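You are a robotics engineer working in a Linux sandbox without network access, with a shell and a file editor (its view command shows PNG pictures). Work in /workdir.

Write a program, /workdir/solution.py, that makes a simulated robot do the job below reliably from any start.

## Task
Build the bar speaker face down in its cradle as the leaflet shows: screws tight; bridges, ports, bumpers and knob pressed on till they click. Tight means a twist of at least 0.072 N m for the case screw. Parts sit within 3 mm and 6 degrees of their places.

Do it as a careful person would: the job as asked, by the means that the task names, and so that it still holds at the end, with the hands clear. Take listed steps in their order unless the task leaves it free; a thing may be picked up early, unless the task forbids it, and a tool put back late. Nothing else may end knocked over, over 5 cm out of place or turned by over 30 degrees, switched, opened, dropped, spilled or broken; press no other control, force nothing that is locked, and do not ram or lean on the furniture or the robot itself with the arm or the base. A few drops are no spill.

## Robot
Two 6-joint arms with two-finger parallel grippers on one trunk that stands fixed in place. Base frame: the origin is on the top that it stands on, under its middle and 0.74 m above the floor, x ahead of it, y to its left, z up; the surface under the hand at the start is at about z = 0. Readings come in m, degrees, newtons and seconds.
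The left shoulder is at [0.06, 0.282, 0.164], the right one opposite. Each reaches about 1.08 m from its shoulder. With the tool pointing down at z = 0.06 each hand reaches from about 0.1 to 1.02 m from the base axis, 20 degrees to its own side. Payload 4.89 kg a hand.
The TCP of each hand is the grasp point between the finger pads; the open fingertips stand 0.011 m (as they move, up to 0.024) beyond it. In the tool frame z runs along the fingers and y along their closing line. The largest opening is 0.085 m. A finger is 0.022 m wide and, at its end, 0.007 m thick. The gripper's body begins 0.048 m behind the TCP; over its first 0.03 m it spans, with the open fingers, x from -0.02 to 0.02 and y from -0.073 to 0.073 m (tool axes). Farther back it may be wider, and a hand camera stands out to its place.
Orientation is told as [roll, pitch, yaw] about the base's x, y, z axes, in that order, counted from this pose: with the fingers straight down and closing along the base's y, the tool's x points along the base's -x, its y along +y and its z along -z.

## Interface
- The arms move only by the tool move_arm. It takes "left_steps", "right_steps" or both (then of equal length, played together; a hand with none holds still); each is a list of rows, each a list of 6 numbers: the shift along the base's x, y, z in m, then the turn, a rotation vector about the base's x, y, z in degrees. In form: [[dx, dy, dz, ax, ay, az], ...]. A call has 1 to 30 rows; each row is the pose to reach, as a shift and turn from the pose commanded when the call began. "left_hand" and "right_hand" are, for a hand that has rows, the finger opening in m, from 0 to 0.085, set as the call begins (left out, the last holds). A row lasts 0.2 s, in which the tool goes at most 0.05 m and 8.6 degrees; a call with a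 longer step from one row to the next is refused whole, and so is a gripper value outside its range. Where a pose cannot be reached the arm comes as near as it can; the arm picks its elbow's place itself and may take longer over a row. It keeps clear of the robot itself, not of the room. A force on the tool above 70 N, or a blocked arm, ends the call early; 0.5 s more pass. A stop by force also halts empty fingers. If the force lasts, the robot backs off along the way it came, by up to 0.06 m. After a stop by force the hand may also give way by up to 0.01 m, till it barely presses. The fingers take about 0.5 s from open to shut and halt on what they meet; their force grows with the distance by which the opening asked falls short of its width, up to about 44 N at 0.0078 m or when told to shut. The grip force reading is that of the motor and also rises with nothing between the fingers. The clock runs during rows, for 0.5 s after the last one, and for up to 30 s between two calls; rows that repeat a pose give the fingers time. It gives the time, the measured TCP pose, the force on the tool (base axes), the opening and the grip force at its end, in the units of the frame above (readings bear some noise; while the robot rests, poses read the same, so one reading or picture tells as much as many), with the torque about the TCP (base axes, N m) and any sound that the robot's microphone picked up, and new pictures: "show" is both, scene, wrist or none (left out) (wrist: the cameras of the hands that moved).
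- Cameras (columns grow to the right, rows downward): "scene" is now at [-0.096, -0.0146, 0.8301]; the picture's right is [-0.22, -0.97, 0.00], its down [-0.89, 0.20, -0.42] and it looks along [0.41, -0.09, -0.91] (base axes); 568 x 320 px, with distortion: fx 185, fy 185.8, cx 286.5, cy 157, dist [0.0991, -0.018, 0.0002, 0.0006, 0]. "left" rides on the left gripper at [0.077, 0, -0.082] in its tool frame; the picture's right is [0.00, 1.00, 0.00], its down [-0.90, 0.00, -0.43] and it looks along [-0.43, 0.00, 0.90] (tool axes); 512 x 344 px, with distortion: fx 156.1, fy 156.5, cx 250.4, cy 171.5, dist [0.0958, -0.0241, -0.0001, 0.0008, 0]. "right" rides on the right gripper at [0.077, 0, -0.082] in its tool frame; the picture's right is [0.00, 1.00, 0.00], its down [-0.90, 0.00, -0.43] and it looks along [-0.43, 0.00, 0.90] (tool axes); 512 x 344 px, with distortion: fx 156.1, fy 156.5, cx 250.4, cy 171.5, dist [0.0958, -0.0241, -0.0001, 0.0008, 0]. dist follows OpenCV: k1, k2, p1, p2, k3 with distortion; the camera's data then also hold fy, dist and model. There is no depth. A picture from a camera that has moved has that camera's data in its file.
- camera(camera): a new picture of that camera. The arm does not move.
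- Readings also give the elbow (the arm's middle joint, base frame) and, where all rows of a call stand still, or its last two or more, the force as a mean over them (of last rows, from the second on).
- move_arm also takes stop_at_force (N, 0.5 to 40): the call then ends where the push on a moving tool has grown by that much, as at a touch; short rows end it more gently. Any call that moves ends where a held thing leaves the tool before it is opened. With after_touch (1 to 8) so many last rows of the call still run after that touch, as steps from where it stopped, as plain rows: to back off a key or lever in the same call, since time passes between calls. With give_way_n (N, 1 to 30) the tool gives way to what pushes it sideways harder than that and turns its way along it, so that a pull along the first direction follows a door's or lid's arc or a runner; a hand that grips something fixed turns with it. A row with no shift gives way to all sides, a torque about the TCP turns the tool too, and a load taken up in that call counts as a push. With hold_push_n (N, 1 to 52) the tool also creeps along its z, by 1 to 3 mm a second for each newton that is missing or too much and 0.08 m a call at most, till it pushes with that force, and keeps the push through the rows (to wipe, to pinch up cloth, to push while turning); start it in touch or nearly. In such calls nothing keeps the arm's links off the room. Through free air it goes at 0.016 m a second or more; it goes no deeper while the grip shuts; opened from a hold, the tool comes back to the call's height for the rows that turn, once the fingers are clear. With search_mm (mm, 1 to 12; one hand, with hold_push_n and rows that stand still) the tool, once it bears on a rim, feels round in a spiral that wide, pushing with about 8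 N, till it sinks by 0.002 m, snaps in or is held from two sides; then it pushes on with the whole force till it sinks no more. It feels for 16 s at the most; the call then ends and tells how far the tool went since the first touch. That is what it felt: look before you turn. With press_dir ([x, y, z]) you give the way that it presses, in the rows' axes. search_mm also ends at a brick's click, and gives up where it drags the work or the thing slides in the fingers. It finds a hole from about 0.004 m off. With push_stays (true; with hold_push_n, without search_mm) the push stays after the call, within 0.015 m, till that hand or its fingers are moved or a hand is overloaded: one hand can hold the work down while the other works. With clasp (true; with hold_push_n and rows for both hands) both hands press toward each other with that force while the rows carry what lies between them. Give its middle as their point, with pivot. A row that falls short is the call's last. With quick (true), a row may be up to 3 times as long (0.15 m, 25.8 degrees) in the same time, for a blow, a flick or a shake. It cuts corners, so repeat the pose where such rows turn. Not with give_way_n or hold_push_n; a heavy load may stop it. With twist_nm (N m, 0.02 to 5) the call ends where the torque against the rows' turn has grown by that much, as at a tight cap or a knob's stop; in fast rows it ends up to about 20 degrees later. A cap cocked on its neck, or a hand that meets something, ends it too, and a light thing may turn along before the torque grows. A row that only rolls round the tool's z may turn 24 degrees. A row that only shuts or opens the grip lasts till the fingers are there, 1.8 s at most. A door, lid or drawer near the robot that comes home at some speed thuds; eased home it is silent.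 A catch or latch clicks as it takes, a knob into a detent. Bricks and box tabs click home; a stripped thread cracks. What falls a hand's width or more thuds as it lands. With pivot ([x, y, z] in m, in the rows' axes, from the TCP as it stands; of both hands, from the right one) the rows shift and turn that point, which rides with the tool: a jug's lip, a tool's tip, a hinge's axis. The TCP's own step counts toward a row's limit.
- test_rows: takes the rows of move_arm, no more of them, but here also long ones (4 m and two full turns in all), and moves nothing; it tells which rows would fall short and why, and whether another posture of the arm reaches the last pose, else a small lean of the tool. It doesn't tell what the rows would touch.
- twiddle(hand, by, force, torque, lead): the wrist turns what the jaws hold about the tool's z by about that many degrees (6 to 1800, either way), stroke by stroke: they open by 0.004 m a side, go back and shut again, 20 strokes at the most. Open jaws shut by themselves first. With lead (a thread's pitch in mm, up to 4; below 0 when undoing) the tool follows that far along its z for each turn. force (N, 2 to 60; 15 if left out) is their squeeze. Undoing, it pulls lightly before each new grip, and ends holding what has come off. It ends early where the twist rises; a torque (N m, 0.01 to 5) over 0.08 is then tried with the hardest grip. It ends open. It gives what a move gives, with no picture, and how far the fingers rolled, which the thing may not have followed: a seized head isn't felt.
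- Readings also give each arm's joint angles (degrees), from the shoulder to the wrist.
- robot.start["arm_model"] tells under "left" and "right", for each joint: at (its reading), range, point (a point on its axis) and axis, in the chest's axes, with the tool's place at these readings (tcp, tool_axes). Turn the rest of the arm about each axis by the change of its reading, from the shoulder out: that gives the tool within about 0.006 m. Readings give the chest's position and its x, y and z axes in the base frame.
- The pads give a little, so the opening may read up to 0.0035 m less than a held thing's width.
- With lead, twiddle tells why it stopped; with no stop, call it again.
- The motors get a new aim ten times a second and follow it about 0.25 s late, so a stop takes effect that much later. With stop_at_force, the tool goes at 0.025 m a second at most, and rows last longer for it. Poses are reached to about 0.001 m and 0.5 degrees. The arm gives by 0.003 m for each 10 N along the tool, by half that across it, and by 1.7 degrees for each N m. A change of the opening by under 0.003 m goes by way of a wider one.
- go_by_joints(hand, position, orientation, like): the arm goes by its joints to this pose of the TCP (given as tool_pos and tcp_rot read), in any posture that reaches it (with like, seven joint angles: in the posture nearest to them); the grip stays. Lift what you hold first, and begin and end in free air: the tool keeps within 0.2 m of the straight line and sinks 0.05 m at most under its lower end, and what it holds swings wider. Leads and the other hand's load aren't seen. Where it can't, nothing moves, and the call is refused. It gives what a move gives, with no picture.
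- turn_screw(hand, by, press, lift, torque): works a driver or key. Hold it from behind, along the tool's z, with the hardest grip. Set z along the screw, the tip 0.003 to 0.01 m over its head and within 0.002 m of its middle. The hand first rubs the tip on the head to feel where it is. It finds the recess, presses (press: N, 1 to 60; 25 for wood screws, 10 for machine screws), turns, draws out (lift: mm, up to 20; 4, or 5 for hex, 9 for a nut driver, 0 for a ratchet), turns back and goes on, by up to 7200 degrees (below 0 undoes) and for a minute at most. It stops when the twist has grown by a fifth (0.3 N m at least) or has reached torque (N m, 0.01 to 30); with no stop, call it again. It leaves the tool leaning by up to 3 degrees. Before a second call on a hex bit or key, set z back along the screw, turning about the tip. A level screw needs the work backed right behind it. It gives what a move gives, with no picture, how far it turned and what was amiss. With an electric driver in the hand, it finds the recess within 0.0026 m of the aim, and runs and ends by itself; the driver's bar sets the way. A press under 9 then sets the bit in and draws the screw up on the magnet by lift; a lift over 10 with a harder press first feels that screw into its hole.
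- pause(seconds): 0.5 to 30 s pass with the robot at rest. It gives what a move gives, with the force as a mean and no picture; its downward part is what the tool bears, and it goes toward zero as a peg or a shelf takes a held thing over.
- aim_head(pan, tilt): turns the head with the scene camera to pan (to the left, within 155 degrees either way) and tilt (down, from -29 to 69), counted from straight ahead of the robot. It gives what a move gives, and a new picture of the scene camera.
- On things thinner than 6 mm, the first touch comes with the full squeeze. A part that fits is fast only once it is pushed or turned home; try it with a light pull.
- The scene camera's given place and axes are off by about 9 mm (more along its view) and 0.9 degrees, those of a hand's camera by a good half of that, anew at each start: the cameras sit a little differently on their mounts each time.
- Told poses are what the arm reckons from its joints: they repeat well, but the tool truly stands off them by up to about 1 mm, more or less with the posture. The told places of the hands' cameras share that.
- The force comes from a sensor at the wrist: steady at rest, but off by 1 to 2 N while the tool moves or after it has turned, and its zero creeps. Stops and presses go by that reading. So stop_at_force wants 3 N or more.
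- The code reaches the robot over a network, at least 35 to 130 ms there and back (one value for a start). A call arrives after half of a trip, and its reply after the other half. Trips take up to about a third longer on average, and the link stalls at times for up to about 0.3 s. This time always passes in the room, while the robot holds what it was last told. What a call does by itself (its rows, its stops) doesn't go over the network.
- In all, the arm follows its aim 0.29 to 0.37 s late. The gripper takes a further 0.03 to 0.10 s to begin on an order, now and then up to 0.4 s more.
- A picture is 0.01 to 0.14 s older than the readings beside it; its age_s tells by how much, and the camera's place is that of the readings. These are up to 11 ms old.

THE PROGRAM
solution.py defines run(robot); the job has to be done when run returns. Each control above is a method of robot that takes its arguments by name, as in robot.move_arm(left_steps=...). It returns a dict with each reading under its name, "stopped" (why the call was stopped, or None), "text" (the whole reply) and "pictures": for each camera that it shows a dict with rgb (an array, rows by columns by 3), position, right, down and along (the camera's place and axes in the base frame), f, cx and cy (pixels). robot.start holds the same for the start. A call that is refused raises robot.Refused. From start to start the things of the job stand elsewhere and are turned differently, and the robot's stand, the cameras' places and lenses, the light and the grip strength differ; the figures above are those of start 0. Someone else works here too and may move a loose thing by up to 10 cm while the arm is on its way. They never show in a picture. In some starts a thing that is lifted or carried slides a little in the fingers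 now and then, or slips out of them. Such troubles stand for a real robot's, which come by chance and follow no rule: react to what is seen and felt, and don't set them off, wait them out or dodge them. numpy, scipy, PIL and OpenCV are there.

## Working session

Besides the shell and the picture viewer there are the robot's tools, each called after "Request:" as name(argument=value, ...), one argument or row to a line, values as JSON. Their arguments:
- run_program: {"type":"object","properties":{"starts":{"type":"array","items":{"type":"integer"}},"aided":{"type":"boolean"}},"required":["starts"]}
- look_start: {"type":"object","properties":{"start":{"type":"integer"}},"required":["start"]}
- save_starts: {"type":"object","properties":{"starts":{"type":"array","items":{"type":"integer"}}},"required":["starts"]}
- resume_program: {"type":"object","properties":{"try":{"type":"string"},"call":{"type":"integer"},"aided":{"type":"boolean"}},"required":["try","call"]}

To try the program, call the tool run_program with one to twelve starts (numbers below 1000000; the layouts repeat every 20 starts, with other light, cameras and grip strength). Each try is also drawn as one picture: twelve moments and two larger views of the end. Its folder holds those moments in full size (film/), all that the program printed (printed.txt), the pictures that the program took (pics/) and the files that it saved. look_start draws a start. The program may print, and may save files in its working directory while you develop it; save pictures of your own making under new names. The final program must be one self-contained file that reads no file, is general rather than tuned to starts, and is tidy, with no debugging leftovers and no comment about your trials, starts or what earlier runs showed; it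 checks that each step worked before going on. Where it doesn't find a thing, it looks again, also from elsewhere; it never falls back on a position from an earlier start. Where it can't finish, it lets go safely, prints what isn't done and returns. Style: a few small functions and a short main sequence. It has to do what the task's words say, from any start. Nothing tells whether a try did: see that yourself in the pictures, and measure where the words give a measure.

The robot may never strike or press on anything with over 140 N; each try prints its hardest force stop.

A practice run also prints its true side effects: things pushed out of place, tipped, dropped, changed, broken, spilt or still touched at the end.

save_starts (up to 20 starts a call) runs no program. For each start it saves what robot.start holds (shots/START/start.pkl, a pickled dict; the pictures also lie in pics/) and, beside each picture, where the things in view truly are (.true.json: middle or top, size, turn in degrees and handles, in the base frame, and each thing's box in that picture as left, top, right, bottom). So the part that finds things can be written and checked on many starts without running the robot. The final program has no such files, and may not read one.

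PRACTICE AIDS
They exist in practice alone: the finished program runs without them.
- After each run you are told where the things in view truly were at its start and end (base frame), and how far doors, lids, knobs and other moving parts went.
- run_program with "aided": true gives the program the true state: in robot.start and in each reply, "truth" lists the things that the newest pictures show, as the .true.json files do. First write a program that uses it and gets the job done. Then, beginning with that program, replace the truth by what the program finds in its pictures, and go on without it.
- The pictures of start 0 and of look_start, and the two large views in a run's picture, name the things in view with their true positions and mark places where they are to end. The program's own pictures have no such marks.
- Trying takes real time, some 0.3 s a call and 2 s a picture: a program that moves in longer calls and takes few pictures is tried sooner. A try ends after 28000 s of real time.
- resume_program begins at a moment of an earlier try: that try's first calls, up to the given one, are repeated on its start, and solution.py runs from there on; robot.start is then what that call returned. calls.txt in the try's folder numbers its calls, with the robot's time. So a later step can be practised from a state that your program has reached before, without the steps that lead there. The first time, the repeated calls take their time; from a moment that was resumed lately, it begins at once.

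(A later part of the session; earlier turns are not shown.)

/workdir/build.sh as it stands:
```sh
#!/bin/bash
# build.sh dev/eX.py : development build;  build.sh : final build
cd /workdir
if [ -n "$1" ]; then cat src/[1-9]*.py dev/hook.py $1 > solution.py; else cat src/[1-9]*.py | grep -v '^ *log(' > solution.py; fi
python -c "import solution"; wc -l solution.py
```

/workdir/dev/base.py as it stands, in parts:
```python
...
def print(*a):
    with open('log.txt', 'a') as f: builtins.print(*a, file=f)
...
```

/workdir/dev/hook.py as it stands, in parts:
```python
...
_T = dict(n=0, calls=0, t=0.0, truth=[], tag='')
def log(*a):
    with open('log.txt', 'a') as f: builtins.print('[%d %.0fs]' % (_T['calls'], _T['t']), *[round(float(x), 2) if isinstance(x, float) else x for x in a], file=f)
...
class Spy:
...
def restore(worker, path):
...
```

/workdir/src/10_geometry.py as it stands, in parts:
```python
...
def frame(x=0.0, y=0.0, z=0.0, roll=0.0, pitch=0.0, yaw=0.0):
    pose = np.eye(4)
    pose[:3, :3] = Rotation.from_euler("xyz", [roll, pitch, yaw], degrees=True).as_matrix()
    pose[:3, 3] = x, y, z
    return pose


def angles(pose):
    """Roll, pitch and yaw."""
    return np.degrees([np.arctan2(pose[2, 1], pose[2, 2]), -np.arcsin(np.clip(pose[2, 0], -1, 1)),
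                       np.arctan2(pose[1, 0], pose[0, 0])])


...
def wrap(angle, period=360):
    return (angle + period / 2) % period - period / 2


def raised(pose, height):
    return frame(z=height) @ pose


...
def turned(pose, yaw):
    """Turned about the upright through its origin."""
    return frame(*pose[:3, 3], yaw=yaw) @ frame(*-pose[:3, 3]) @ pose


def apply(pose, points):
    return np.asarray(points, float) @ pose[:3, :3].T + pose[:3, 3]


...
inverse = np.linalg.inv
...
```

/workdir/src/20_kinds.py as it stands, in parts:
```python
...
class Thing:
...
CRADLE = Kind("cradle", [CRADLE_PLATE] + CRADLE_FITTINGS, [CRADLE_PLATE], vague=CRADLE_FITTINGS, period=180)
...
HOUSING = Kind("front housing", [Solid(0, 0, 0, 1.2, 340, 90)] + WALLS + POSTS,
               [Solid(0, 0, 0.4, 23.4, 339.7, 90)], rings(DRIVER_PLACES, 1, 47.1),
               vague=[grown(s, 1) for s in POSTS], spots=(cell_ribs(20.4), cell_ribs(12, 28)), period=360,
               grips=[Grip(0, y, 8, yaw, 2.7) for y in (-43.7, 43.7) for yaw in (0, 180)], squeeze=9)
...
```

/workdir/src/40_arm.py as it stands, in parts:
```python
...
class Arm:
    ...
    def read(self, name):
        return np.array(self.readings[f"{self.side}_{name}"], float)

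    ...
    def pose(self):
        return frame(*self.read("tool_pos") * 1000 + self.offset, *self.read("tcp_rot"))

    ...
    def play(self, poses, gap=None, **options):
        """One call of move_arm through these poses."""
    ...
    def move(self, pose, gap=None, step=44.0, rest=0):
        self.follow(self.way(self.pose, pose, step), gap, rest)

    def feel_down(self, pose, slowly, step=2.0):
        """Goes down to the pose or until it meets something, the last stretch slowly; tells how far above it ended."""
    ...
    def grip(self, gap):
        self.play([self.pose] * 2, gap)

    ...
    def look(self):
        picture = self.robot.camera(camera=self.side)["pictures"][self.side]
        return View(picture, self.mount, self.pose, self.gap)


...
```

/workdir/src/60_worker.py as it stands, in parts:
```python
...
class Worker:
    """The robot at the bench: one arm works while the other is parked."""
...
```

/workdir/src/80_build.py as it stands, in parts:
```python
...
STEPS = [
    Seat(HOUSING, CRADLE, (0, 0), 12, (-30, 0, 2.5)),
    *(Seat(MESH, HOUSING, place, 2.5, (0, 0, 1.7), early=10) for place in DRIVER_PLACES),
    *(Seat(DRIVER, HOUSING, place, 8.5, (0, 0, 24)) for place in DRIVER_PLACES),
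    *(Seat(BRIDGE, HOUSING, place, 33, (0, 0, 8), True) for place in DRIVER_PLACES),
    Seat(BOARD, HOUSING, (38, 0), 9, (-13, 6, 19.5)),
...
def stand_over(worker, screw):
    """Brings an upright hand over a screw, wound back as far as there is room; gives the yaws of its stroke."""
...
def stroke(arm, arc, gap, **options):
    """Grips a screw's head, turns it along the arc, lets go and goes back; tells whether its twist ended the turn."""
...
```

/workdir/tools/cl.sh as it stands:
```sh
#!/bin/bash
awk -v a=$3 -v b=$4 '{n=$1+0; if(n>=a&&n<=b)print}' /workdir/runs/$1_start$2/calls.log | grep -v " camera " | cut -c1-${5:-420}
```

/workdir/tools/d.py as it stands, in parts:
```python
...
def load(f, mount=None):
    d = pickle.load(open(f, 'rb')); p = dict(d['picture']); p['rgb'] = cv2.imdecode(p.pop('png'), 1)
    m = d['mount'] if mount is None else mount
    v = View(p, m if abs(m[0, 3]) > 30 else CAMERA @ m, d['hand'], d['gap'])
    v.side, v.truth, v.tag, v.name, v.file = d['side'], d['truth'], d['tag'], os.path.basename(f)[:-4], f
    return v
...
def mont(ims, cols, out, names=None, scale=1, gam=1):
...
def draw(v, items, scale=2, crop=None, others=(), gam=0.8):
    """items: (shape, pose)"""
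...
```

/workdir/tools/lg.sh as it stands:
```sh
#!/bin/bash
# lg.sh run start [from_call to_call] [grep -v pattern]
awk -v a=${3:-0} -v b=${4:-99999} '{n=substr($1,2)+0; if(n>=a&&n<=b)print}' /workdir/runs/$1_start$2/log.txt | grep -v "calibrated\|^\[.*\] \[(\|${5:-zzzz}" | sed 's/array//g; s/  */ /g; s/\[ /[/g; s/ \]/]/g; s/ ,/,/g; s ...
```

View /workdir/runs/021_start5/film.png

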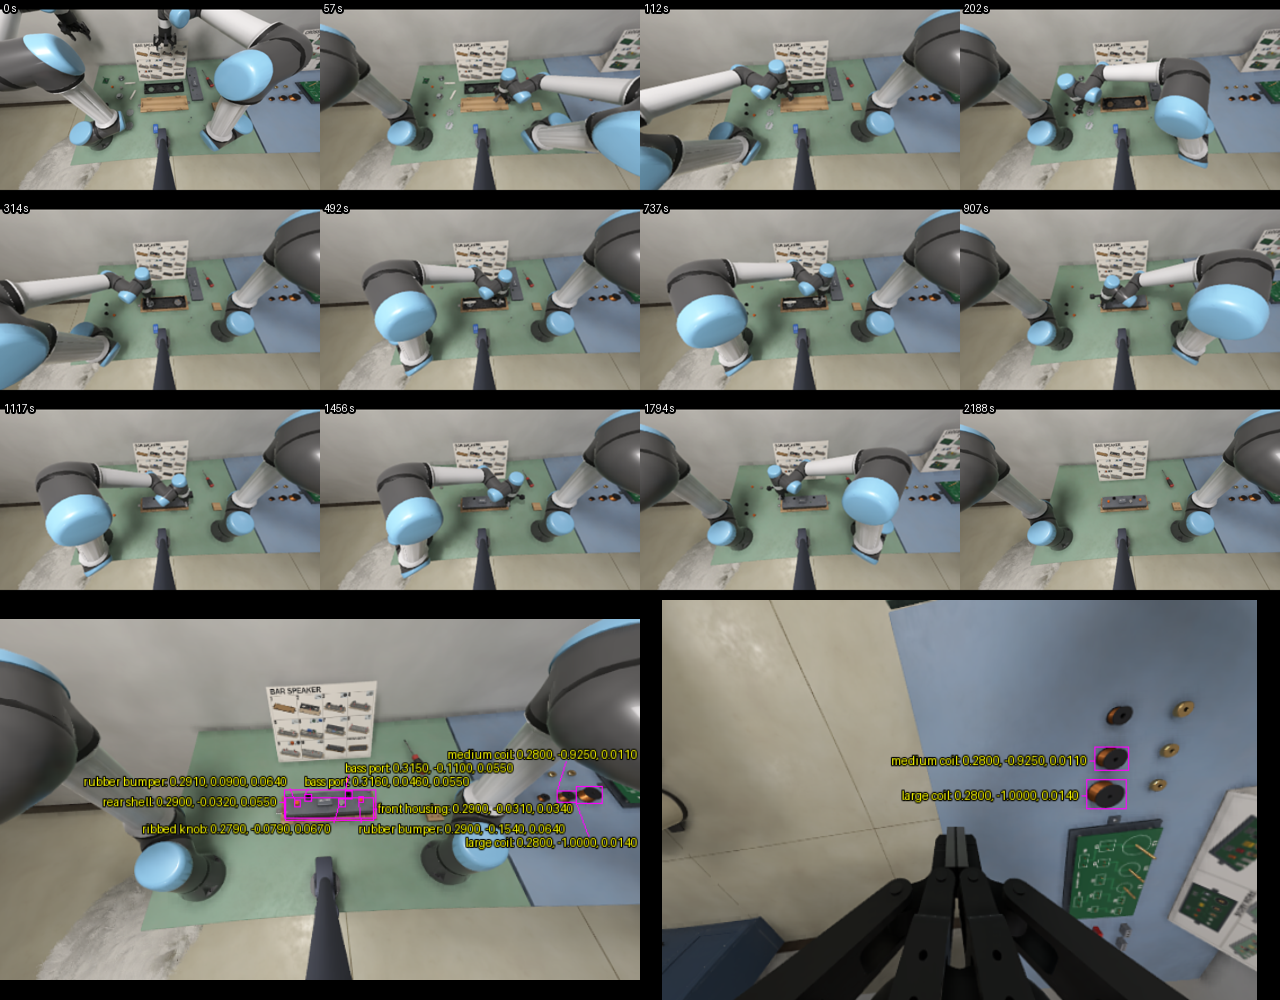

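```bash
cd /workdir/tools; cat > hs.py <<'EOF'
"""hs.py run start first last: believed host pose against the truth at each look over a seat"""
from d import *
run, s = sys.argv[1:3]; a, b = int(sys.argv[3]), int(sys.argv[4]); R = '/workdir/runs/%s_start%s/' % (run, s)
L = open(R + 'log.txt').read()
for f in sorted(glob.glob(R + 'v*.pkl')):
    n = int(f[-8:-4]); d = pickle.load(open(f, 'rb'))
    if not a <= n <= b or d['tag'] != 'bring': continue
    T = {t['name']: t for t in d['truth']}
    ts = [(apply(inverse(d['hand']), np.array(t['centre']) * 1000), t) for t in d['truth']]
    p, t = min(ts, key=lambda x: np.linalg.norm((x[0] - (0, 0, -17)) * (1, 0.4, 1.5)))
    h = T.get('front housing') or T.get('rear shell')
    m = re.search(r'\[%d \d+s\] host (.*)' % n, L); touch = re.search(r'\[%d \d+s\] touch (.*)' % (n + 2), L)
    print(n, d['side'][0], t['name'][-7:], (np.array(t['centre'][:2]) * 1000).round(), 'inhand', p[:2].round(1), 'hand', d['hand'][:2, 3].round(1), angles(d['hand'])[2].round(1), 'H', h and (np.array(h['centre'][:2]) * 1000).round(), 'fit', m and m[1], 'T', touch and touch[1])
EOF
python hs.py 021 7 100 380 | sed 's/  */ /g'; echo; python hs.py 021 5 100 560| sed 's/  */ /g'; echo; python hs.py 021 0 100 350| sed 's/  */ /g'; ./cl.sh 021 0 321 326 300; grep calibrated ../runs/021_*/log.txt | cut -d/ -f3- | sed 's/  */ /g'
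```

```text
124 l housing [289. 121.] inhand [-0.9 43.7] hand [245.3 120.2] -90.1 H [289. 121.] fit None T [-0.22 -0.03 0.1 ] 0
150 r sh disc [290. 232.] inhand [ 0. -1.] hand [289. 232.] 90.1 H [290. 120.] fit [-0.61 0.47 0.01] 0.94 47 T [ 0.1 -0.14 -0.3 ] 0
192 l sh disc [289. 9.] inhand [0.1 0.6] hand [288.5 9.2] -90.1 H [289. 121.] fit [ 0.25 0.24 -0.04] 0.96 50 T [ 0.12 -0.75 0.1 ] 0
230 l driver [290. 233.] inhand [0.4 1.2] hand [288.7 233.5] -90.0 H [289. 120.] fit [-4.84 -1.73 -1.89] 0.79 19 T [ 0.3 -0.14 0.5 ] 0
252 l driver [281. 7.] inhand [0.4 1. ] hand [280.1 7.5] -91.7 H [289. 120.] fit [ 1.65 -0.71 0.34] 0.4 29 T [-0.05 -0.4 7.5 ] 0
276 l driver [281. 6.] inhand [0.8 1. ] hand [280.1 7. ] -91.7 H [290. 119.] fit [-3.3 -5.66 1.67] 0.67 30 T [ 0.58 -0.27 7.6 ] 0
300 l driver [281. 0.] inhand [0.5 0.9] hand [279.9 0.6] -90.2 H [290. 119.] fit [-0.23 0.41 -0.01] 0.79 29 T [ 0.53 -0.35 7.99] 0
324 l driver [281. 2.] inhand [0.2 1.3] hand [279.5 2.1] -89.9 H [289. 119.] fit [-0.46 -4.26 0.15] 0.88 31 T [0.19 0.2 7.5 ] 0
348 l driver [281. -3.] inhand [0.7 0.9] hand [280.2 -2.4] -89.7 H [289. 121.] fit [ 0.17 -5.47 0.11] 0.8 30 T [-0.6 2.74 30.6 ] 0
372 l driver [280. -8.] inhand [-0.4 0.2] hand [279.6 -8.3] -90.1 H [289. 119.] fit [ 0. -6.2 -0.27] 0.86 29 T [ 0.12 3.33 29.7 ] 0

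125 l housing [290. -29.] inhand [-0.8 44. ] hand [246. -29.8] -90.0 H [290. -29.] fit None T [-0.27 -0.08 0. ] 0
151 r sh disc [290. 82.] inhand [-0.1 -0.3] hand [289.6 82.1] 90.1 H [289. -30.] fit [-0.51 0.23 -0.16] 1.0 49 T [-0.2 -0.12 -0.4 ] 0
173 r sh disc [ 289. -143.] inhand [-0.5 -0.7] hand [ 288.3 -142.6] 89.9 H [289. -30.] fit [-0.21 0.58 0.16] 0.93 54 T [0.13 0.48 0.8 ] 0
216 l driver [289. 84.] inhand [-0.5 0. ] hand [288.9 83.3] -90.0 H [289. -30.] fit [-1.15 -1.16 -0.58] 0.82 20 T [-0.12 0.07 0.7 ] 0
238 l driver [ 287. -141.] inhand [-0.3 0.5] hand [ 286.5 -141.4] -90.7 H [289. -30.] fit [1.27 0. 0.74] 0.96 26 T [ 0.43 -0.16 0.5 ] 0
260 l bridge [289. 82.] inhand [-0.1 0.6] hand [288.5 82. ] -89.5 H [289. -30.] fit [-3.8 -0.81 -2.3 ] 0.62 21 T [-0.03 0.34 6.8 ] 0
284 l bridge [ 281. -143.] inhand [ 0.5 -0.1] hand [ 281.2 -142.6] -92.1 H [289. -31.] fit [ 3.24 -0.08 0.86] 0.48 33 T [ 0.2 -0.11 6.8 ] 0
323 l bridge [ 281. -143.] inhand [ 0. -0.1] hand [ 281. -143.] -92.0 H [291. -30.] fit [ 2.47 -0.08 1.62] 0.27 33 T [-0.09 -0.3 6.6 ] 0
362 l bridge [ 281. -144.] inhand [ 0.9 -0.3] hand [ 281.2 -143.2] -91.9 H [289. -29.] fit [ 3.36 -0.07 0.88] 0.42 33 T [0.21 0.22 7.29] 0
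401 l bridge [ 281. -143.] inhand [0. 0.1] hand [ 280.9 -143. ] -91.9 H [291. -30.] fit [2.17 0. 2.25] 0.56 34 T [-0.29 0.15 6.8 ] 0
440 l bridge [ 281. -143.] inhand [-0.2 0.1] hand [ 280.9 -143.1] -92.0 H [289. -31.] fit [0.34 0. 2.32] 0.56 34 T [-0.09 0.55 6.9 ] 0
479 l bridge [ 281. -143.] inhand [ 0.9 -0.1] hand [ 281.3 -142.2] -92.0 H [291. -31.] fit [1.96 0.01 2.35] 0.61 34 T [ 0.46 -0.04 7.3 ] 0
503 l d board [287. -70.] inhand [14. -6.3] hand [293.3 -56. ] -90.1 H [290. -31.] fit [2.19 0.05 1.2 ] 0.46 35 T [ 0.09 -0.24 5.8 ] 0
527 l ll pack [287. 0.] inhand [-1.1 0.5] hand [286.5 -1.1] -89.6 H [290. -31.] fit [3.94 0.13 1.62] 0.48 25 T [0.5 0.03 8.7 ] 0
555 r r shell [287. -31.] inhand [ 4.6 -0.4] hand [287.4 -26.4] -89.7 H [290. -30.] fit None T [-0.13 0.39 12.3 ] 0

126 l housing [289. -80.] inhand [-0.4 42.6] hand [246.5 -80.3] -90.2 H [289. -80.] fit None T [ 0.01 -0.14 -0.1 ] 0
152 r sh disc [290. 31.] inhand [-0.8 0.6] hand [290.7 31.7] 90.1 H [290. -80.] fit [-0.5 1.42 0.02] 1.0 50 T [-0.13 -0.22 0.4 ] 0
174 r sh disc [ 290. -191.] inhand [0.4 0.5] hand [ 290.5 -191.4] 90.2 H [290. -79.] fit [ 0.24 -0.22 0.25] 0.89 46 T [-0.29 0.05 0.4 ] 0
200 l driver [289. 33.] inhand [ 0.1 -0.3] hand [289.2 33. ] -89.6 H [290. -80.] fit [-0.62 -1.11 -0.52] 1.0 24 T [ 0.68 -0.57 0.3 ] 0
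222 l driver [ 289. -192.] inhand [ 0. -0.3] hand [ 289.3 -191.9] -90.4 H [290. -80.] fit [1.02 0.01 0.48] 0.86 28 T [ 0.44 -0.06 0.6 ] 0
244 l bridge [290. 31.] inhand [ 1. -0.4] hand [290.3 32.2] -89.9 H [290. -80.] fit [-0.47 -0.61 -0.23] 0.91 25 T [0.22 0.58 0.61] 1
270 r bridge [ 290. -193.] inhand [-0.4 0. ] hand [ 290. -192.6] 90.2 H [290. -80.] fit [ 1.35 3.64 -0.23] 0.77 22 T [0.51 0.21 7.8 ] 0
298 l d board [ 291. -116.] inhand [14.8 -6.1] hand [ 297.1 -101.2] -90.1 H [290. -80.] fit [-0.68 -0. 0.44] 0.97 36 T [ 0.16 -0.15 5.8 ] 0
322 l ll pack [290. -46.] inhand [-1.1 -0.1] hand [290.1 -47. ] -89.9 H [290. -79.] fit [0.07 0. 0.02] 0.95 20 T [-0.47 0.37 38.3 ] 0
346 l ll pack [290. -46.] inhand [-1.2 -0.5] hand [290.5 -47.1] -89.7 H [290. -79.] fit [ 0.25 0. -0.02] 0.95 20 T [-0.43 0.07 38.6 ] 0
321 503.7 l  travel<carry {'steps': 11} [0.2893,-0.0468,0.0877]|[0.1,-0.2,-89.9]|F[-0.1,0.1,-1.0]|M[-0.03,0.0,0.01]|gap0.0372|G33.9
323 505.2 l  feel_down<lower {'steps': 7, 'stop_at_force': 6} [0.2895,-0.0467,0.082]|[0.1,-0.1,-89.9]|F[0.4,-0.3,0.3]|M[0.0,0.02,0.0]|gap0.0372|G34.1|stopped in row 4 (left hand): TOUCH
324 506.4 l  feel_down<lower {'steps': 22, 'stop_at_force': 4} [0.2895,-0.0467,0.0819]|[0.1,0.0,-89.9]|F[0.1,-0.3,1.3]|M[0.08,0.01,0.0]|gap0.0372|G34.6|stopped in row 3 (left hand): TOUCH
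325 508.0 l  press<lower {'steps': 4, 'hold_push_n': 12, 'press_dir': [0, 0, -1]} [0.2901,-0.0472,0.0809]|[0.1,0.6,-89.8]|F[-1.5,0.6,8.9]|mean force: [-1.16,0.25,7.66]|M[0.28,0.01,0.03]|gap0.0367|G33.7
326 513.4 l  press<lower {'steps': 4, 'hold_push_n': 12, 'press_dir': [0, 0, -1], 'search_mm': 4} [0.2907,-0.0486,0.0502]|[1.8,-5.8,-90.7]|F[-0.3,0.4,1.4]|mean force: [-0.79,-0.19,5.02]|M[-0.03,-0.03,-0.01]|gap0.0367|G33.6|the left tool went since the first touch: [0.0008,-0.0014,-0.0305]|stopped in
021_start0/log.txt:[37 62s] calibrated right [ 1.47 2.53 -4.16 -0.53 -0.13 -0.38 -3.78 6.45 0.04] 0.997151
021_start0/log.txt:[92 136s] calibrated left [-4.62 -4.64 7.17 -0.08 0.31 0. -0.01 -6.31 -0.09] 0.9846416
021_start2/log.txt:[24 42s] calibrated right [-3.55 -0.01 -9.49 -0.29 -0.09 0.33 1.79 -1.04 -0.02] 0.9868074
021_start2/log.txt:[79 115s] calibrated left [-4.69 -2.27 5.74 0.08 -0.42 0.49 1.76 -4.21 -0.04] 0.9628483
021_start5/log.txt:[36 60s] calibrated right [-1.74 -2.63 1.55 -0.23 0.23 0.08 -2.04 -2.2 -0. ] 0.99192244
021_start5/log.txt:[91 130s] calibrated left [-2.73 1.7 -1.72 0.28 0.12 0.12 2. -2.13 -0.04] 0.98553056
021_start7/log.txt:[36 59s] calibrated right [ 5.36 0.41 2.91 -0.14 0.25 0.27 -8.15 1.21 0.04] 0.9800664
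021_start7/log.txt:[90 132s] calibrated left [ 3.46 3.13 1.98 -0.01 -0.01 -0.71 0.23 1.72 -0.05] 0.98407644
```

```bash
cd /workdir/tools; cat > tt.py <<'EOF'
from d import *
ims = []
for run, n in (('021_start7', 230), ('021_start7', 252), ('021_start5', 260), ('021_start5', 284), ('021_start0', 270), ('021_start0', 298)):
    v = load('/workdir/runs/%s/v%04d.pkl' % (run, n))
    st = pickle.load(open(max((f for f in glob.glob('/workdir/runs/%s/state_*' % run) if int(f.split('_')[-1][:-3]) < n), key=lambda f: int(f.split('_')[-1][:-3])), 'rb'))
    c = st['built'][0][1]
    ims.append(draw(v, [(HOUSING, c @ frame(z=12))], 1.0, others=[Thing(CRADLE, c)], gam=0.6))
mont(ims, 3, 'a')
EOF
python tt.py; ./lg.sh 021 5 590 1020 | grep "tighten \(r\|l\)"; ./cl.sh 021 5 590 1020 400 | grep twist_nm | sed "s/stroke<tighten {'steps': 12, 'twist_nm': //; s/, 'hand': 0.0}//; s/mean force[^|]*|//; s/stopped in \(row [0-9]*\) ([a-z ]*): the \([a-z]*\).*/\1 \2/; s/|\[[-0-9.,]*\]//" | awk '{$2=""; print}' | cut -c1-110
```

```text
[599 937s] tighten right 304.0 22.4 27.0
[692 1144s] tighten left 304.0 22.6 26.8
[780 1368s] tighten left 304.0 22.6 26.8
[885 1608s] tighten right 304.0 22.5 27.2
[945 1736s] tighten right 304.0 22.3 7.3
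622  r 0.1008 [0.2545,0.1294,0.0825]|F[-0.5,3.5,-0.1]|M[-0.03,-0.08,0.01]|gap0.009|G26.1
629  r 0.1008 [0.2551,0.1292,0.0822]|F[-0.6,3.3,-0.2]|M[0.1,-0.04,0.04]|gap0.009|G26.6
636  r 0.1008 [0.2552,0.1291,0.0824]|F[-0.1,3.5,-0.4]|M[0.09,0.05,0.05]|gap0.009|G26.5
643  r 0.1 [0.2546,0.1289,0.0827]|F[-0.5,0.8,0.5]|M[-0.04,-0.01,0.07]|gap0.009|G26.8
650  r 0.0929 [0.2547,0.1293,0.0823]|F[-0.5,-0.3,0.4]|M[0.06,-0.04,0.02]|gap0.009|G26.9|row 3 torque
715  l 0.1008 [0.2537,-0.1923,0.0828]|F[-0.3,0.0,0.0]|M[0.02,-0.02,-0.01]|gap0.009|G26.5
722  l 0.1008 [0.2537,-0.1924,0.0832]|F[-0.1,0.0,-0.2]|M[-0.02,0.01,0.05]|gap0.009|G26.7
729  l 0.1008 [0.2534,-0.192,0.0825]|F[-0.4,-0.1,0.2]|M[0.05,-0.01,0.07]|gap0.009|G26.9
736  l 0.1 [0.2537,-0.1922,0.0826]|F[-0.5,0.1,0.0]|M[-0.03,-0.04,0.07]|gap0.009|G26.6
743  l 0.0929 [0.254,-0.1921,0.0826]|F[-0.4,-0.1,-0.1]|M[0.0,-0.04,0.06]|gap0.009|G26.5
750  l 0.0858 [0.2531,-0.1923,0.0825]|F[-0.7,0.0,0.0]|M[0.0,-0.01,0.05]|gap0.009|G26.6
757  l 0.0787 [0.253,-0.192,0.083]|F[0.1,-0.2,-0.4]|M[0.03,0.04,0.06]|gap0.009|G26.6
764  l 0.0756 [0.2531,-0.1923,0.0831]|F[-0.4,-0.2,0.1]|M[0.02,0.0,0.06]|gap0.009|G26.6
771  l 0.0756 [0.2537,-0.1919,0.083]|F[0.0,-0.1,-0.2]|M[0.01,0.03,0.04]|gap0.009|G27.1
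803  l 0.1008 [0.2533,-0.1922,0.083]|F[0.0,-0.3,-0.1]|M[0.06,0.02,0.04]|gap0.009|G26.5
810  l 0.1008 [0.2535,-0.1926,0.083]|F[-0.2,0.1,-0.1]|M[-0.01,0.05,0.03]|gap0.009|G26.7
817  l 0.1008 [0.2535,-0.1927,0.0829]|F[-0.6,-0.2,0.0]|M[0.02,-0.03,0.03]|gap0.009|G26.8
824  l 0.1 [0.2533,-0.1926,0.0831]|F[-0.3,0.4,2.8]|M[-0.04,0.0,0.02]|gap0.009|G26.4
831  l 0.0929 [0.2533,-0.1928,0.0832]|F[-0.5,0.3,-0.1]|M[-0.01,-0.05,-0.03]|gap0.009|G26.8
838  l 0.0858 [0.2538,-0.1919,0.0827]|F[-0.7,-0.1,-0.4]|M[0.0,-0.03,0.01]|gap0.009|G26.8
845  l 0.0787 [0.2537,-0.1921,0.0824]|F[0.7,0.4,-0.3]|M[0.03,0.03,-0.05]|gap0.009|G26.5|row 7 torque
908  r 0.1008 [0.3237,-0.1912,0.0832]|F[0.6,0.5,0.3]|M[0.06,0.05,-0.01]|gap0.009|G26.6|row 9 torque
968  r 0.1008 [0.3263,0.1292,0.0823]|F[0.6,7.7,0.3]|M[0.23,0.0,0.01]|gap0.009|G26.8
975  r 0.1008 [0.326,0.1287,0.0829]|F[-2.6,2.9,-0.2]|M[0.12,-0.01,0.0]|gap0.009|G26.4
982  r 0.1008 [0.3257,0.1287,0.0823]|F[-2.1,7.4,0.7]|M[0.09,-0.05,0.04]|gap0.009|G26.8
989  r 0.1 [0.3256,0.1288,0.0825]|F[-2.4,5.6,0.5]|M[0.07,0.13,0.06]|gap0.009|G26.6
996  r 0.0929 [0.3259,0.1289,0.0823]|F[-0.3,3.7,-0.1]|M[0.05,-0.04,0.06]|gap0.009|G26.7
1003  r 0.0858 [0.3256,0.1288,0.0824]|F[-2.5,4.1,0.2]|M[0.09,0.1,0.06]|gap0.009|G27.0
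1010  r 0.0787 [0.3261,0.129,0.0829]|F[-0.2,0.8,-0.4]|M[0.0,0.08,-0.06]|gap0.009|G26.7|row 7 torque
```

View /workdir/v/a.png

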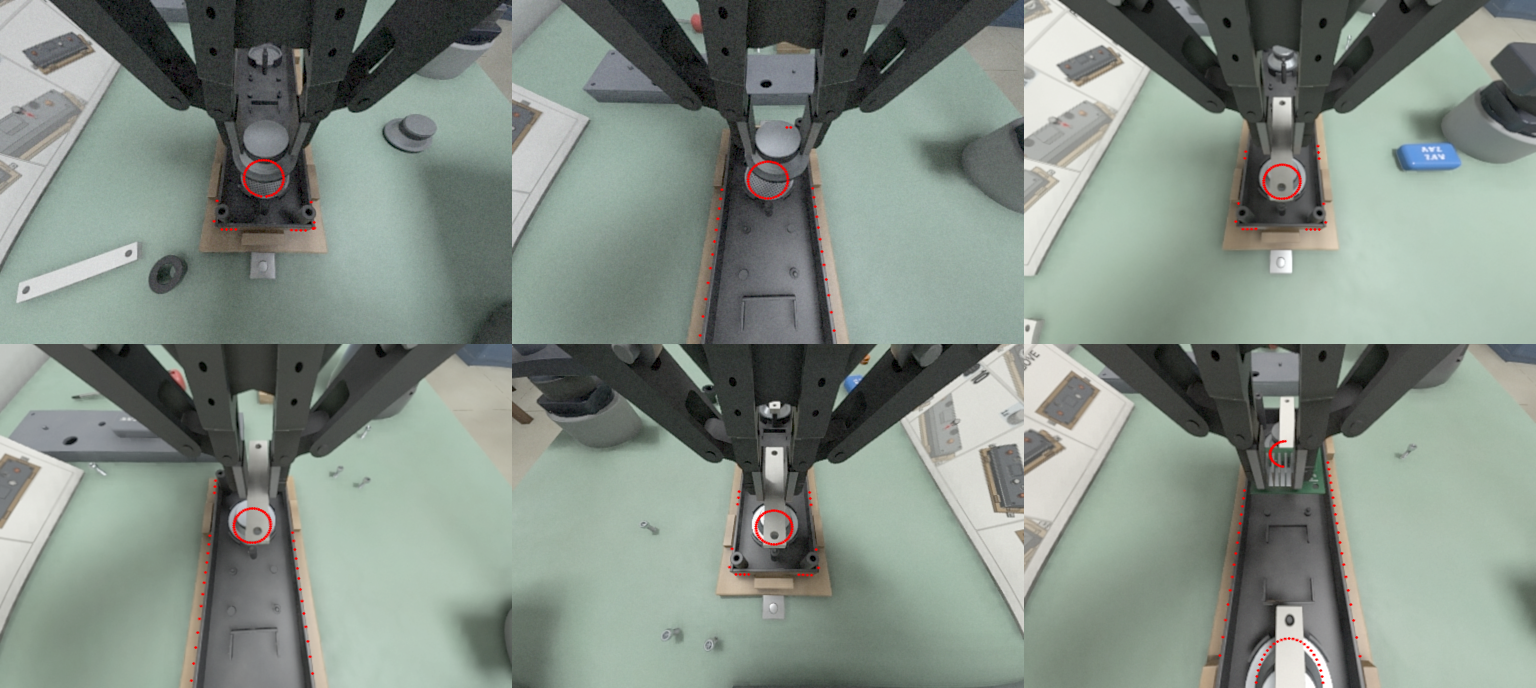

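```bash
cd /workdir && ls runs/021_start5/state_* | sed 's/.*state_//; s/.pk//' | sort -n | tr '\n' ' '; ls runs/018_start5/state_* | sed 's/.*state_//; s/.pk//' | sort -n | tr '\n' ' '; cat > dev/e17.py <<'EOF'

def screw_truth(arm):
    p = arm.pose; arm.move(raised(p, 10)); arm.move(raised(p, 25) @ frame(x=15), 16); arm.look(); arm.move(raised(p, 10))
    return [(t['yaw'], t['foot_top_z'][1]) for t in _T['truth'] if t['name'] == 'case screw' and t['centre'][2] > 0.04]
def run(robot):
    try:
        worker = Worker(Spy(robot)); d = restore(worker, STATE); arm = worker.arm
        top = frame(*arm.pose[:3, 3], yaw=angles(arm.pose)[2]); side = raised(top, -3.5)
        log(top[:3, 3], screw_truth(arm))
        def turn(thr, step=1.5, n=8, **kw):
            p = arm.pose; m0 = arm.read('moment')[2]
            r = arm.play([turned(p, -step * k) for k in range(1, n + 1)], twist_nm=thr, **kw)
            return '%.2f:%s/%.1f/M%.2f/F%.0f' % (thr, ('STOP' if 'torque' in r['stopped'] else r['stopped']) if r['stopped'] else '-', wrap(angles(p)[2] - angles(arm.pose)[2]), arm.read('moment')[2] - m0, arm.read('wrist_force')[2])
        def pinch(thrs, dx=0):
            out = []
            for thr in thrs:
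                arm.move(side @ frame(x=dx), 16); arm.grip(0); arm.grip(0); out.append(turn(thr)); arm.grip(16)
            log('pinch', dx, out, screw_truth(arm))
        def push(force, thrs):
            out = []; arm.move(raised(top, 5)); arm.grip(0)
            for thr in thrs:
                arm.move(raised(top, 1)); arm.play([arm.pose] * 8, hold_push_n=force, press_dir=[0, 0, -1]); out.append(turn(thr, hold_push_n=force, press_dir=[0, 0, -1]))
                arm.move(raised(arm.pose, 8))
            log('push', force, out, screw_truth(arm))
        pinch((0.05, 0.06, 0.07, 0.08, 0.09))
        push(25, (0.04, 0.06, 0.08, 0.10))
        push(50, (0.06, 0.08, 0.10, 0.12, 0.14))
    except Exception: log('CRASH', traceback.format_exc())
STATE='/workdir/runs/018_start5/state_417.pk'
EOF
./build.sh dev/e17.py
```

```text
112 134 160 182 225 247 271 490 514 538 566 593 656 686 851 879 914 939 1016 1043 1139 1182 1220 112 134 160 182 208 230 252 274 297 319 345 370 417 1461 solution.py
```

Request:
resume_program(
  try="018_start5",
  call=417,
  aided=true,
)

```text
start 5: the program ran to its end; ended at 797 s after 81 calls; force stops 0; side effects: none; picture: runs/022_start5/film.png
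truly, at the start (base frame, m): front housing middle [0.439, -0.038, 0.022], turned -90.0 degrees; steel mesh disc middle [0.132, 0.24, 0.003], turned -69.0 degrees; bar driver middle [0.575, 0.345, 0.012], turned 106.0 degrees; steel mesh disc middle [0.235, 0.242, 0.003], turned 115.0 degrees; bar driver middle [0.386, 0.339, 0.012], turned -46.0 degrees; blue cell pack middle [0.096, 0.044, 0.01], turned 1.0 degrees; sound board middle [0.556, 0.481, 0.024], turned 80.0 degrees; rear shell middle [0.472, -0.305, 0.019], turned 0.0 degrees; driver bridge middle [0.393, 0.228, 0.004], turned 156.0 degrees; driver bridge middle [0.515, 0.263, 0.004], turned -90.0 degrees; case screw middle [0.508, -0.237, 0.01], turned -115.0 degrees; bass port middle [0.31, 0.428, 0.011], turned -130.0 degrees; rubber bumper middle [0.485, 0.412, 0.006], turned 154.0 degrees; ribbed knob middle [0.468, 0.333, 0.008], turned 39.0 degrees; leaflet middle [0.629, -0.03, 0.133], turned -90.0 degrees
truly, at the end (base frame, m): front housing middle [0.29, -0.029, 0.034], turned -90.0 degrees; bar driver middle [0.289, -0.141, 0.033], turned 4.0 degrees; bar driver middle [0.29, 0.084, 0.033], turned -149.0 degrees; sound board middle [0.29, -0.068, 0.045], turned -90.0 degrees; rear shell middle [0.29, -0.03, 0.055], turned -91.0 degrees; driver bridge middle [0.289, -0.141, 0.05], turned 90.0 degrees; driver bridge middle [0.291, 0.083, 0.05], turned -90.0 degrees; case screw middle [0.256, 0.131, 0.052], turned 123.0 degrees; bass port middle [0.31, 0.428, 0.011], turned -130.0 degrees; rubber bumper middle [0.22, 0.359, 0.006], turned -104.0 degrees; bass port middle [0.235, 0.415, 0.011], turned 45.0 degrees; rubber bumper middle [0.485, 0.412, 0.006], turned 154.0 degrees; ribbed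 knob middle [0.468, 0.333, 0.008], turned 39.0 degrees; leaflet middle [0.629, -0.03, 0.133], turned -90.0 degrees
```

```bash
cd /workdir; cat runs/022_start5/log.txt | sed "s/  */ /g; s/'//g"; grep -c heard runs/022_start5/calls.log; grep hold_push runs/022_start5/calls.log | tail -4 | cut -c1-330
```

```text
[421 698s] [254.7 130.3 85.8] [(127.0, 0.062)]
[450 735s] pinch 0 [0.05:STOP/0.4/M-0.05/F1, 0.06:STOP/0.8/M-0.07/F0, 0.07:-/12.1/M0.04/F0, 0.08:-/11.8/M0.04/F0, 0.09:-/11.6/M0.03/F1] [(125.0, 0.062)]
[472 766s] push 25 [0.04:STOP/0.1/M0.00/F2, 0.06:STOP/0.1/M-0.01/F2, 0.08:-/12.2/M0.06/F25, 0.10:-/11.5/M0.04/F24] [(124.0, 0.062)]
[498 797s] push 50 [0.06:STOP/0.4/M0.02/F3, 0.08:STOP/0.3/M0.00/F3, 0.10:STOP/0.3/M0.00/F3, 0.12:STOP/0.6/M0.00/F3, 0.14:STOP/2.1/M0.00/F3] [(123.0, 0.062)]
0
488 786.5 r  push<run {'steps': 8, 'hold_push_n': 50, 'press_dir': [0, 0, -1]} [0.2548,0.1304,0.0851]|[-0.2,-0.3,51.5]|F[-7.9,-13.7,52.1]|mean force: [-5.97,-10.25,38.49]|M[-0.29,0.13,-0.01]|gap0.0|G16.7
489 787.5 r  turn<push {'steps': 8, 'twist_nm': 0.12, 'hold_push_n': 50, 'press_dir': [0, 0, -1]} [0.2551,0.1306,0.0856]|[0.2,-0.3,50.9]|F[0.2,-0.5,2.7]|M[-0.02,0.05,-0.01]|gap0.0|G17.0|stopped in row 3 (right hand): the torque grew by the amount asked; the commanded pose is now the measured one
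492 791.7 r  push<run {'steps': 8, 'hold_push_n': 50, 'press_dir': [0, 0, -1]} [0.2551,0.1307,0.0852]|[-0.2,-0.1,51.5]|F[-7.5,-13.0,49.2]|mean force: [-5.83,-10.11,38.16]|M[-0.29,0.13,-0.01]|gap0.0|G17.5
493 792.9 r  turn<push {'steps': 8, 'twist_nm': 0.14, 'hold_push_n': 50, 'press_dir': [0, 0, -1]} [0.2552,0.1308,0.0857]|[0.0,-0.2,49.4]|F[-0.3,-0.9,3.2]|M[-0.01,0.01,-0.01]|gap0.0|G16.7|stopped in row 3 (right hand): the torque grew by the amount asked; the commanded pose is now the measured one
```

```bash
cd /workdir && cat > dev/e18.py <<'EOF'

def screw_truth(arm):
    p = arm.pose; arm.move(raised(p, 10)); arm.move(raised(p, 25) @ frame(x=15), 16); arm.look(); arm.move(raised(p, 10))
    return [t['yaw'] for t in _T['truth'] if t['name'] == 'case screw' and t['centre'][2] > 0.04]
def run(robot):
    try:
        worker = Worker(Spy(robot)); d = restore(worker, STATE); seat = STEPS[d['step']]
        shell = next(t for t in worker.bench.built if t.kind is seat.host)
        yaws = stand_over(worker, shell.pose @ frame(*seat.place, seat.z))
        arm = worker.arm
        arm.grip(16)
        arm.feel_down(raised(arm.pose, -34), 12, 1.2)
        hole = np.r_[apply(shell.pose, (*seat.place, 0))[:2], arm.pose[2, 3]]
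        arc = [frame(*hole + (0, 0, 0.4), yaw=yaw) for yaw in yaws]
        side = arc[5]; top = raised(side, 3.6)
        def turn(thr, step=1.5, n=25, **kw):
            p = arm.pose
            r = arm.play([turned(p, -step * k) for k in range(1, n + 1)], twist_nm=thr, **kw)
            return '%.3f:%s/%.1f' % (thr, ('STOP' if 'torque' in r['stopped'] else r['stopped'][30:60]) if r['stopped'] else '-', wrap(angles(p)[2] - angles(arm.pose)[2])) + ''.join(re.findall('heard.*', r['text']))
        def pinch(thr, **kw):
            arm.move(raised(side, 8), 16); arm.move(side); arm.grip(0); arm.grip(0); o = turn(thr, **kw); arm.grip(16)
            log('pinch', o, screw_truth(arm)); return 'STOP' in o
        def push(force, thr, **kw):
            arm.move(raised(top, 5)); arm.grip(0)
            arm.move(raised(top, 1)); arm.play([arm.pose] * 8, hold_push_n=force, press_dir=[0, 0, -1]); o = turn(thr, hold_push_n=force, press_dir=[0, 0, -1], **kw)
            log('push', force, o, screw_truth(arm))
        arm.move(arc[0])
        for i in range(6): stroke(arm, arc, 3)
        arm.move(raised(arm.pose, 12))
        for thr in (0.02, 0.03, 0.05): push(50, thr, n=8)
        for i in range(12):
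            if pinch(0.035, step=3, n=28): break
        for thr in (0.03, 0.04, 0.05, 0.06, 0.07, 0.08, 0.09, 0.10, 0.12): pinch(thr)
        log('undo')
        for thr in (0.05, 0.07, 0.09, 0.2):
            if not pinch(thr, step=-2.5, n=28): break
        for thr in (0.03, 0.05, 0.07, 0.08, 0.10, 0.12, 0.14, 0.16): push(50, thr, n=30, step=2)
        for thr in (0.06, 0.08, 0.10, 0.12, 0.14): pinch(thr)
    except Exception: log('CRASH', traceback.format_exc())
STATE='/workdir/runs/018_start0/state_502.pk'
EOF
./build.sh dev/e18.py
```

```text
1472 solution.py
```

Request:
resume_program(
  try="018_start0",
  call=502,
  aided=true,
)

```text
start 0: the program ran to its end; ended at 1291 s after 314 calls; force stops 0; side effects: none; picture: runs/023_start0/film.png
truly, at the start (base frame, m): front housing middle [0.426, -0.1, 0.022], turned -91.0 degrees; steel mesh disc middle [0.181, -0.08, 0.003], turned -77.0 degrees; bar driver middle [0.211, 0.206, 0.012], turned 142.0 degrees; steel mesh disc middle [0.036, 0.235, 0.003], turned 91.0 degrees; bar driver middle [0.12, 0.016, 0.012], turned 86.0 degrees; blue cell pack middle [0.461, 0.122, 0.01], turned -80.0 degrees; sound board middle [0.351, 0.448, 0.024], turned -8.0 degrees; rear shell middle [0.424, -0.383, 0.019], turned 0.0 degrees; driver bridge middle [0.288, 0.344, 0.004], turned 59.0 degrees; driver bridge middle [0.584, 0.211, 0.004], turned -16.0 degrees; bass port middle [0.161, 0.093, 0.011], turned 3.0 degrees; rubber bumper middle [0.505, 0.244, 0.006], turned 114.0 degrees; bass port middle [0.31, 0.165, 0.011], turned 58.0 degrees; rubber bumper middle [0.381, 0.138, 0.006], turned 153.0 degrees; ribbed knob middle [0.404, 0.338, 0.008], turned 106.0 degrees; leaflet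 middle [0.623, -0.089, 0.133], turned -88.0 degrees
truly, at the end (base frame, m): front housing middle [0.29, -0.079, 0.034], turned -90.0 degrees; blue cell pack middle [0.291, -0.05, 0.025], turned -90.0 degrees; sound board middle [0.29, -0.117, 0.045], turned -90.0 degrees; rear shell middle [0.291, -0.08, 0.055], turned -90.0 degrees; driver bridge middle [0.289, -0.191, 0.05], turned 90.0 degrees; driver bridge middle [0.291, 0.033, 0.05], turned -91.0 degrees; case screw middle [0.256, 0.081, 0.052], turned -151.0 degrees; bass port middle [0.161, 0.093, 0.011], turned 3.0 degrees; rubber bumper middle [0.505, 0.244, 0.006], turned 114.0 degrees; bass port middle [0.31, 0.165, 0.011], turned 58.0 degrees; rubber bumper middle [0.381, 0.138, 0.006], turned 153.0 degrees; ribbed knob middle [0.404, 0.338, 0.008], turned 106.0 degrees; leaflet middle [0.623, -0.089, 0.133], turned -88.0 degrees
```

```bash
cd /workdir; cat runs/023_start0/log.txt | sed "s/  */ /g; s/'//g; s/^\[[0-9]* [0-9]*s\]//" | tr '\n' ';'
```

```text
 push 50 0.020:STOP/0.4 [-124.0]; push 50 0.030:STOP/1.0 [-125.0]; push 50 0.050:-/11.8 [-140.0]; pinch 0.035:-/83.5 [134.0]; pinch 0.035:-/83.6 [50.0]; pinch 0.035:STOP/80.7 [-26.0]; pinch 0.030:-/37.6 [-64.0]; pinch 0.040:-/37.3 [-102.0]; pinch 0.050:STOP/8.3 [-110.0]; pinch 0.060:STOP/15.0 [-125.0]; pinch 0.070:STOP/5.7 [-125.0]; pinch 0.080:STOP/8.6 [-126.0]; pinch 0.090:STOP/10.0 [-127.0]; pinch 0.100:STOP/12.1 [-128.0]; pinch 0.120:STOP/15.8 [-130.0]; undo; pinch 0.050:STOP/-0.5 [-128.0]; pinch 0.070:-/-70.0 [-58.0]; push 50 0.030:STOP/5.3 [-63.0]; push 50 0.050:STOP/39.1 [-102.0]; push 50 0.070:STOP/15.2 [-117.0]; push 50 0.080:STOP/4.3 [-122.0]; push 50 0.100:STOP/1.8 [-124.0]; push 50 0.120:-/59.6 [-130.0]; push 50 0.140:-/59.5 [-136.0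]; push 50 0.160:-/59.8 [-140.0]; pinch 0.060:STOP/0.3 [-140.0]; pinch 0.080:STOP/0.7 [-139.0]; pinch 0.100:STOP/10.2 [-149.0]; pinch 0.120:-/37.3 [-150.0]; pinch 0.140:STOP/4.1 [-151.0];
```

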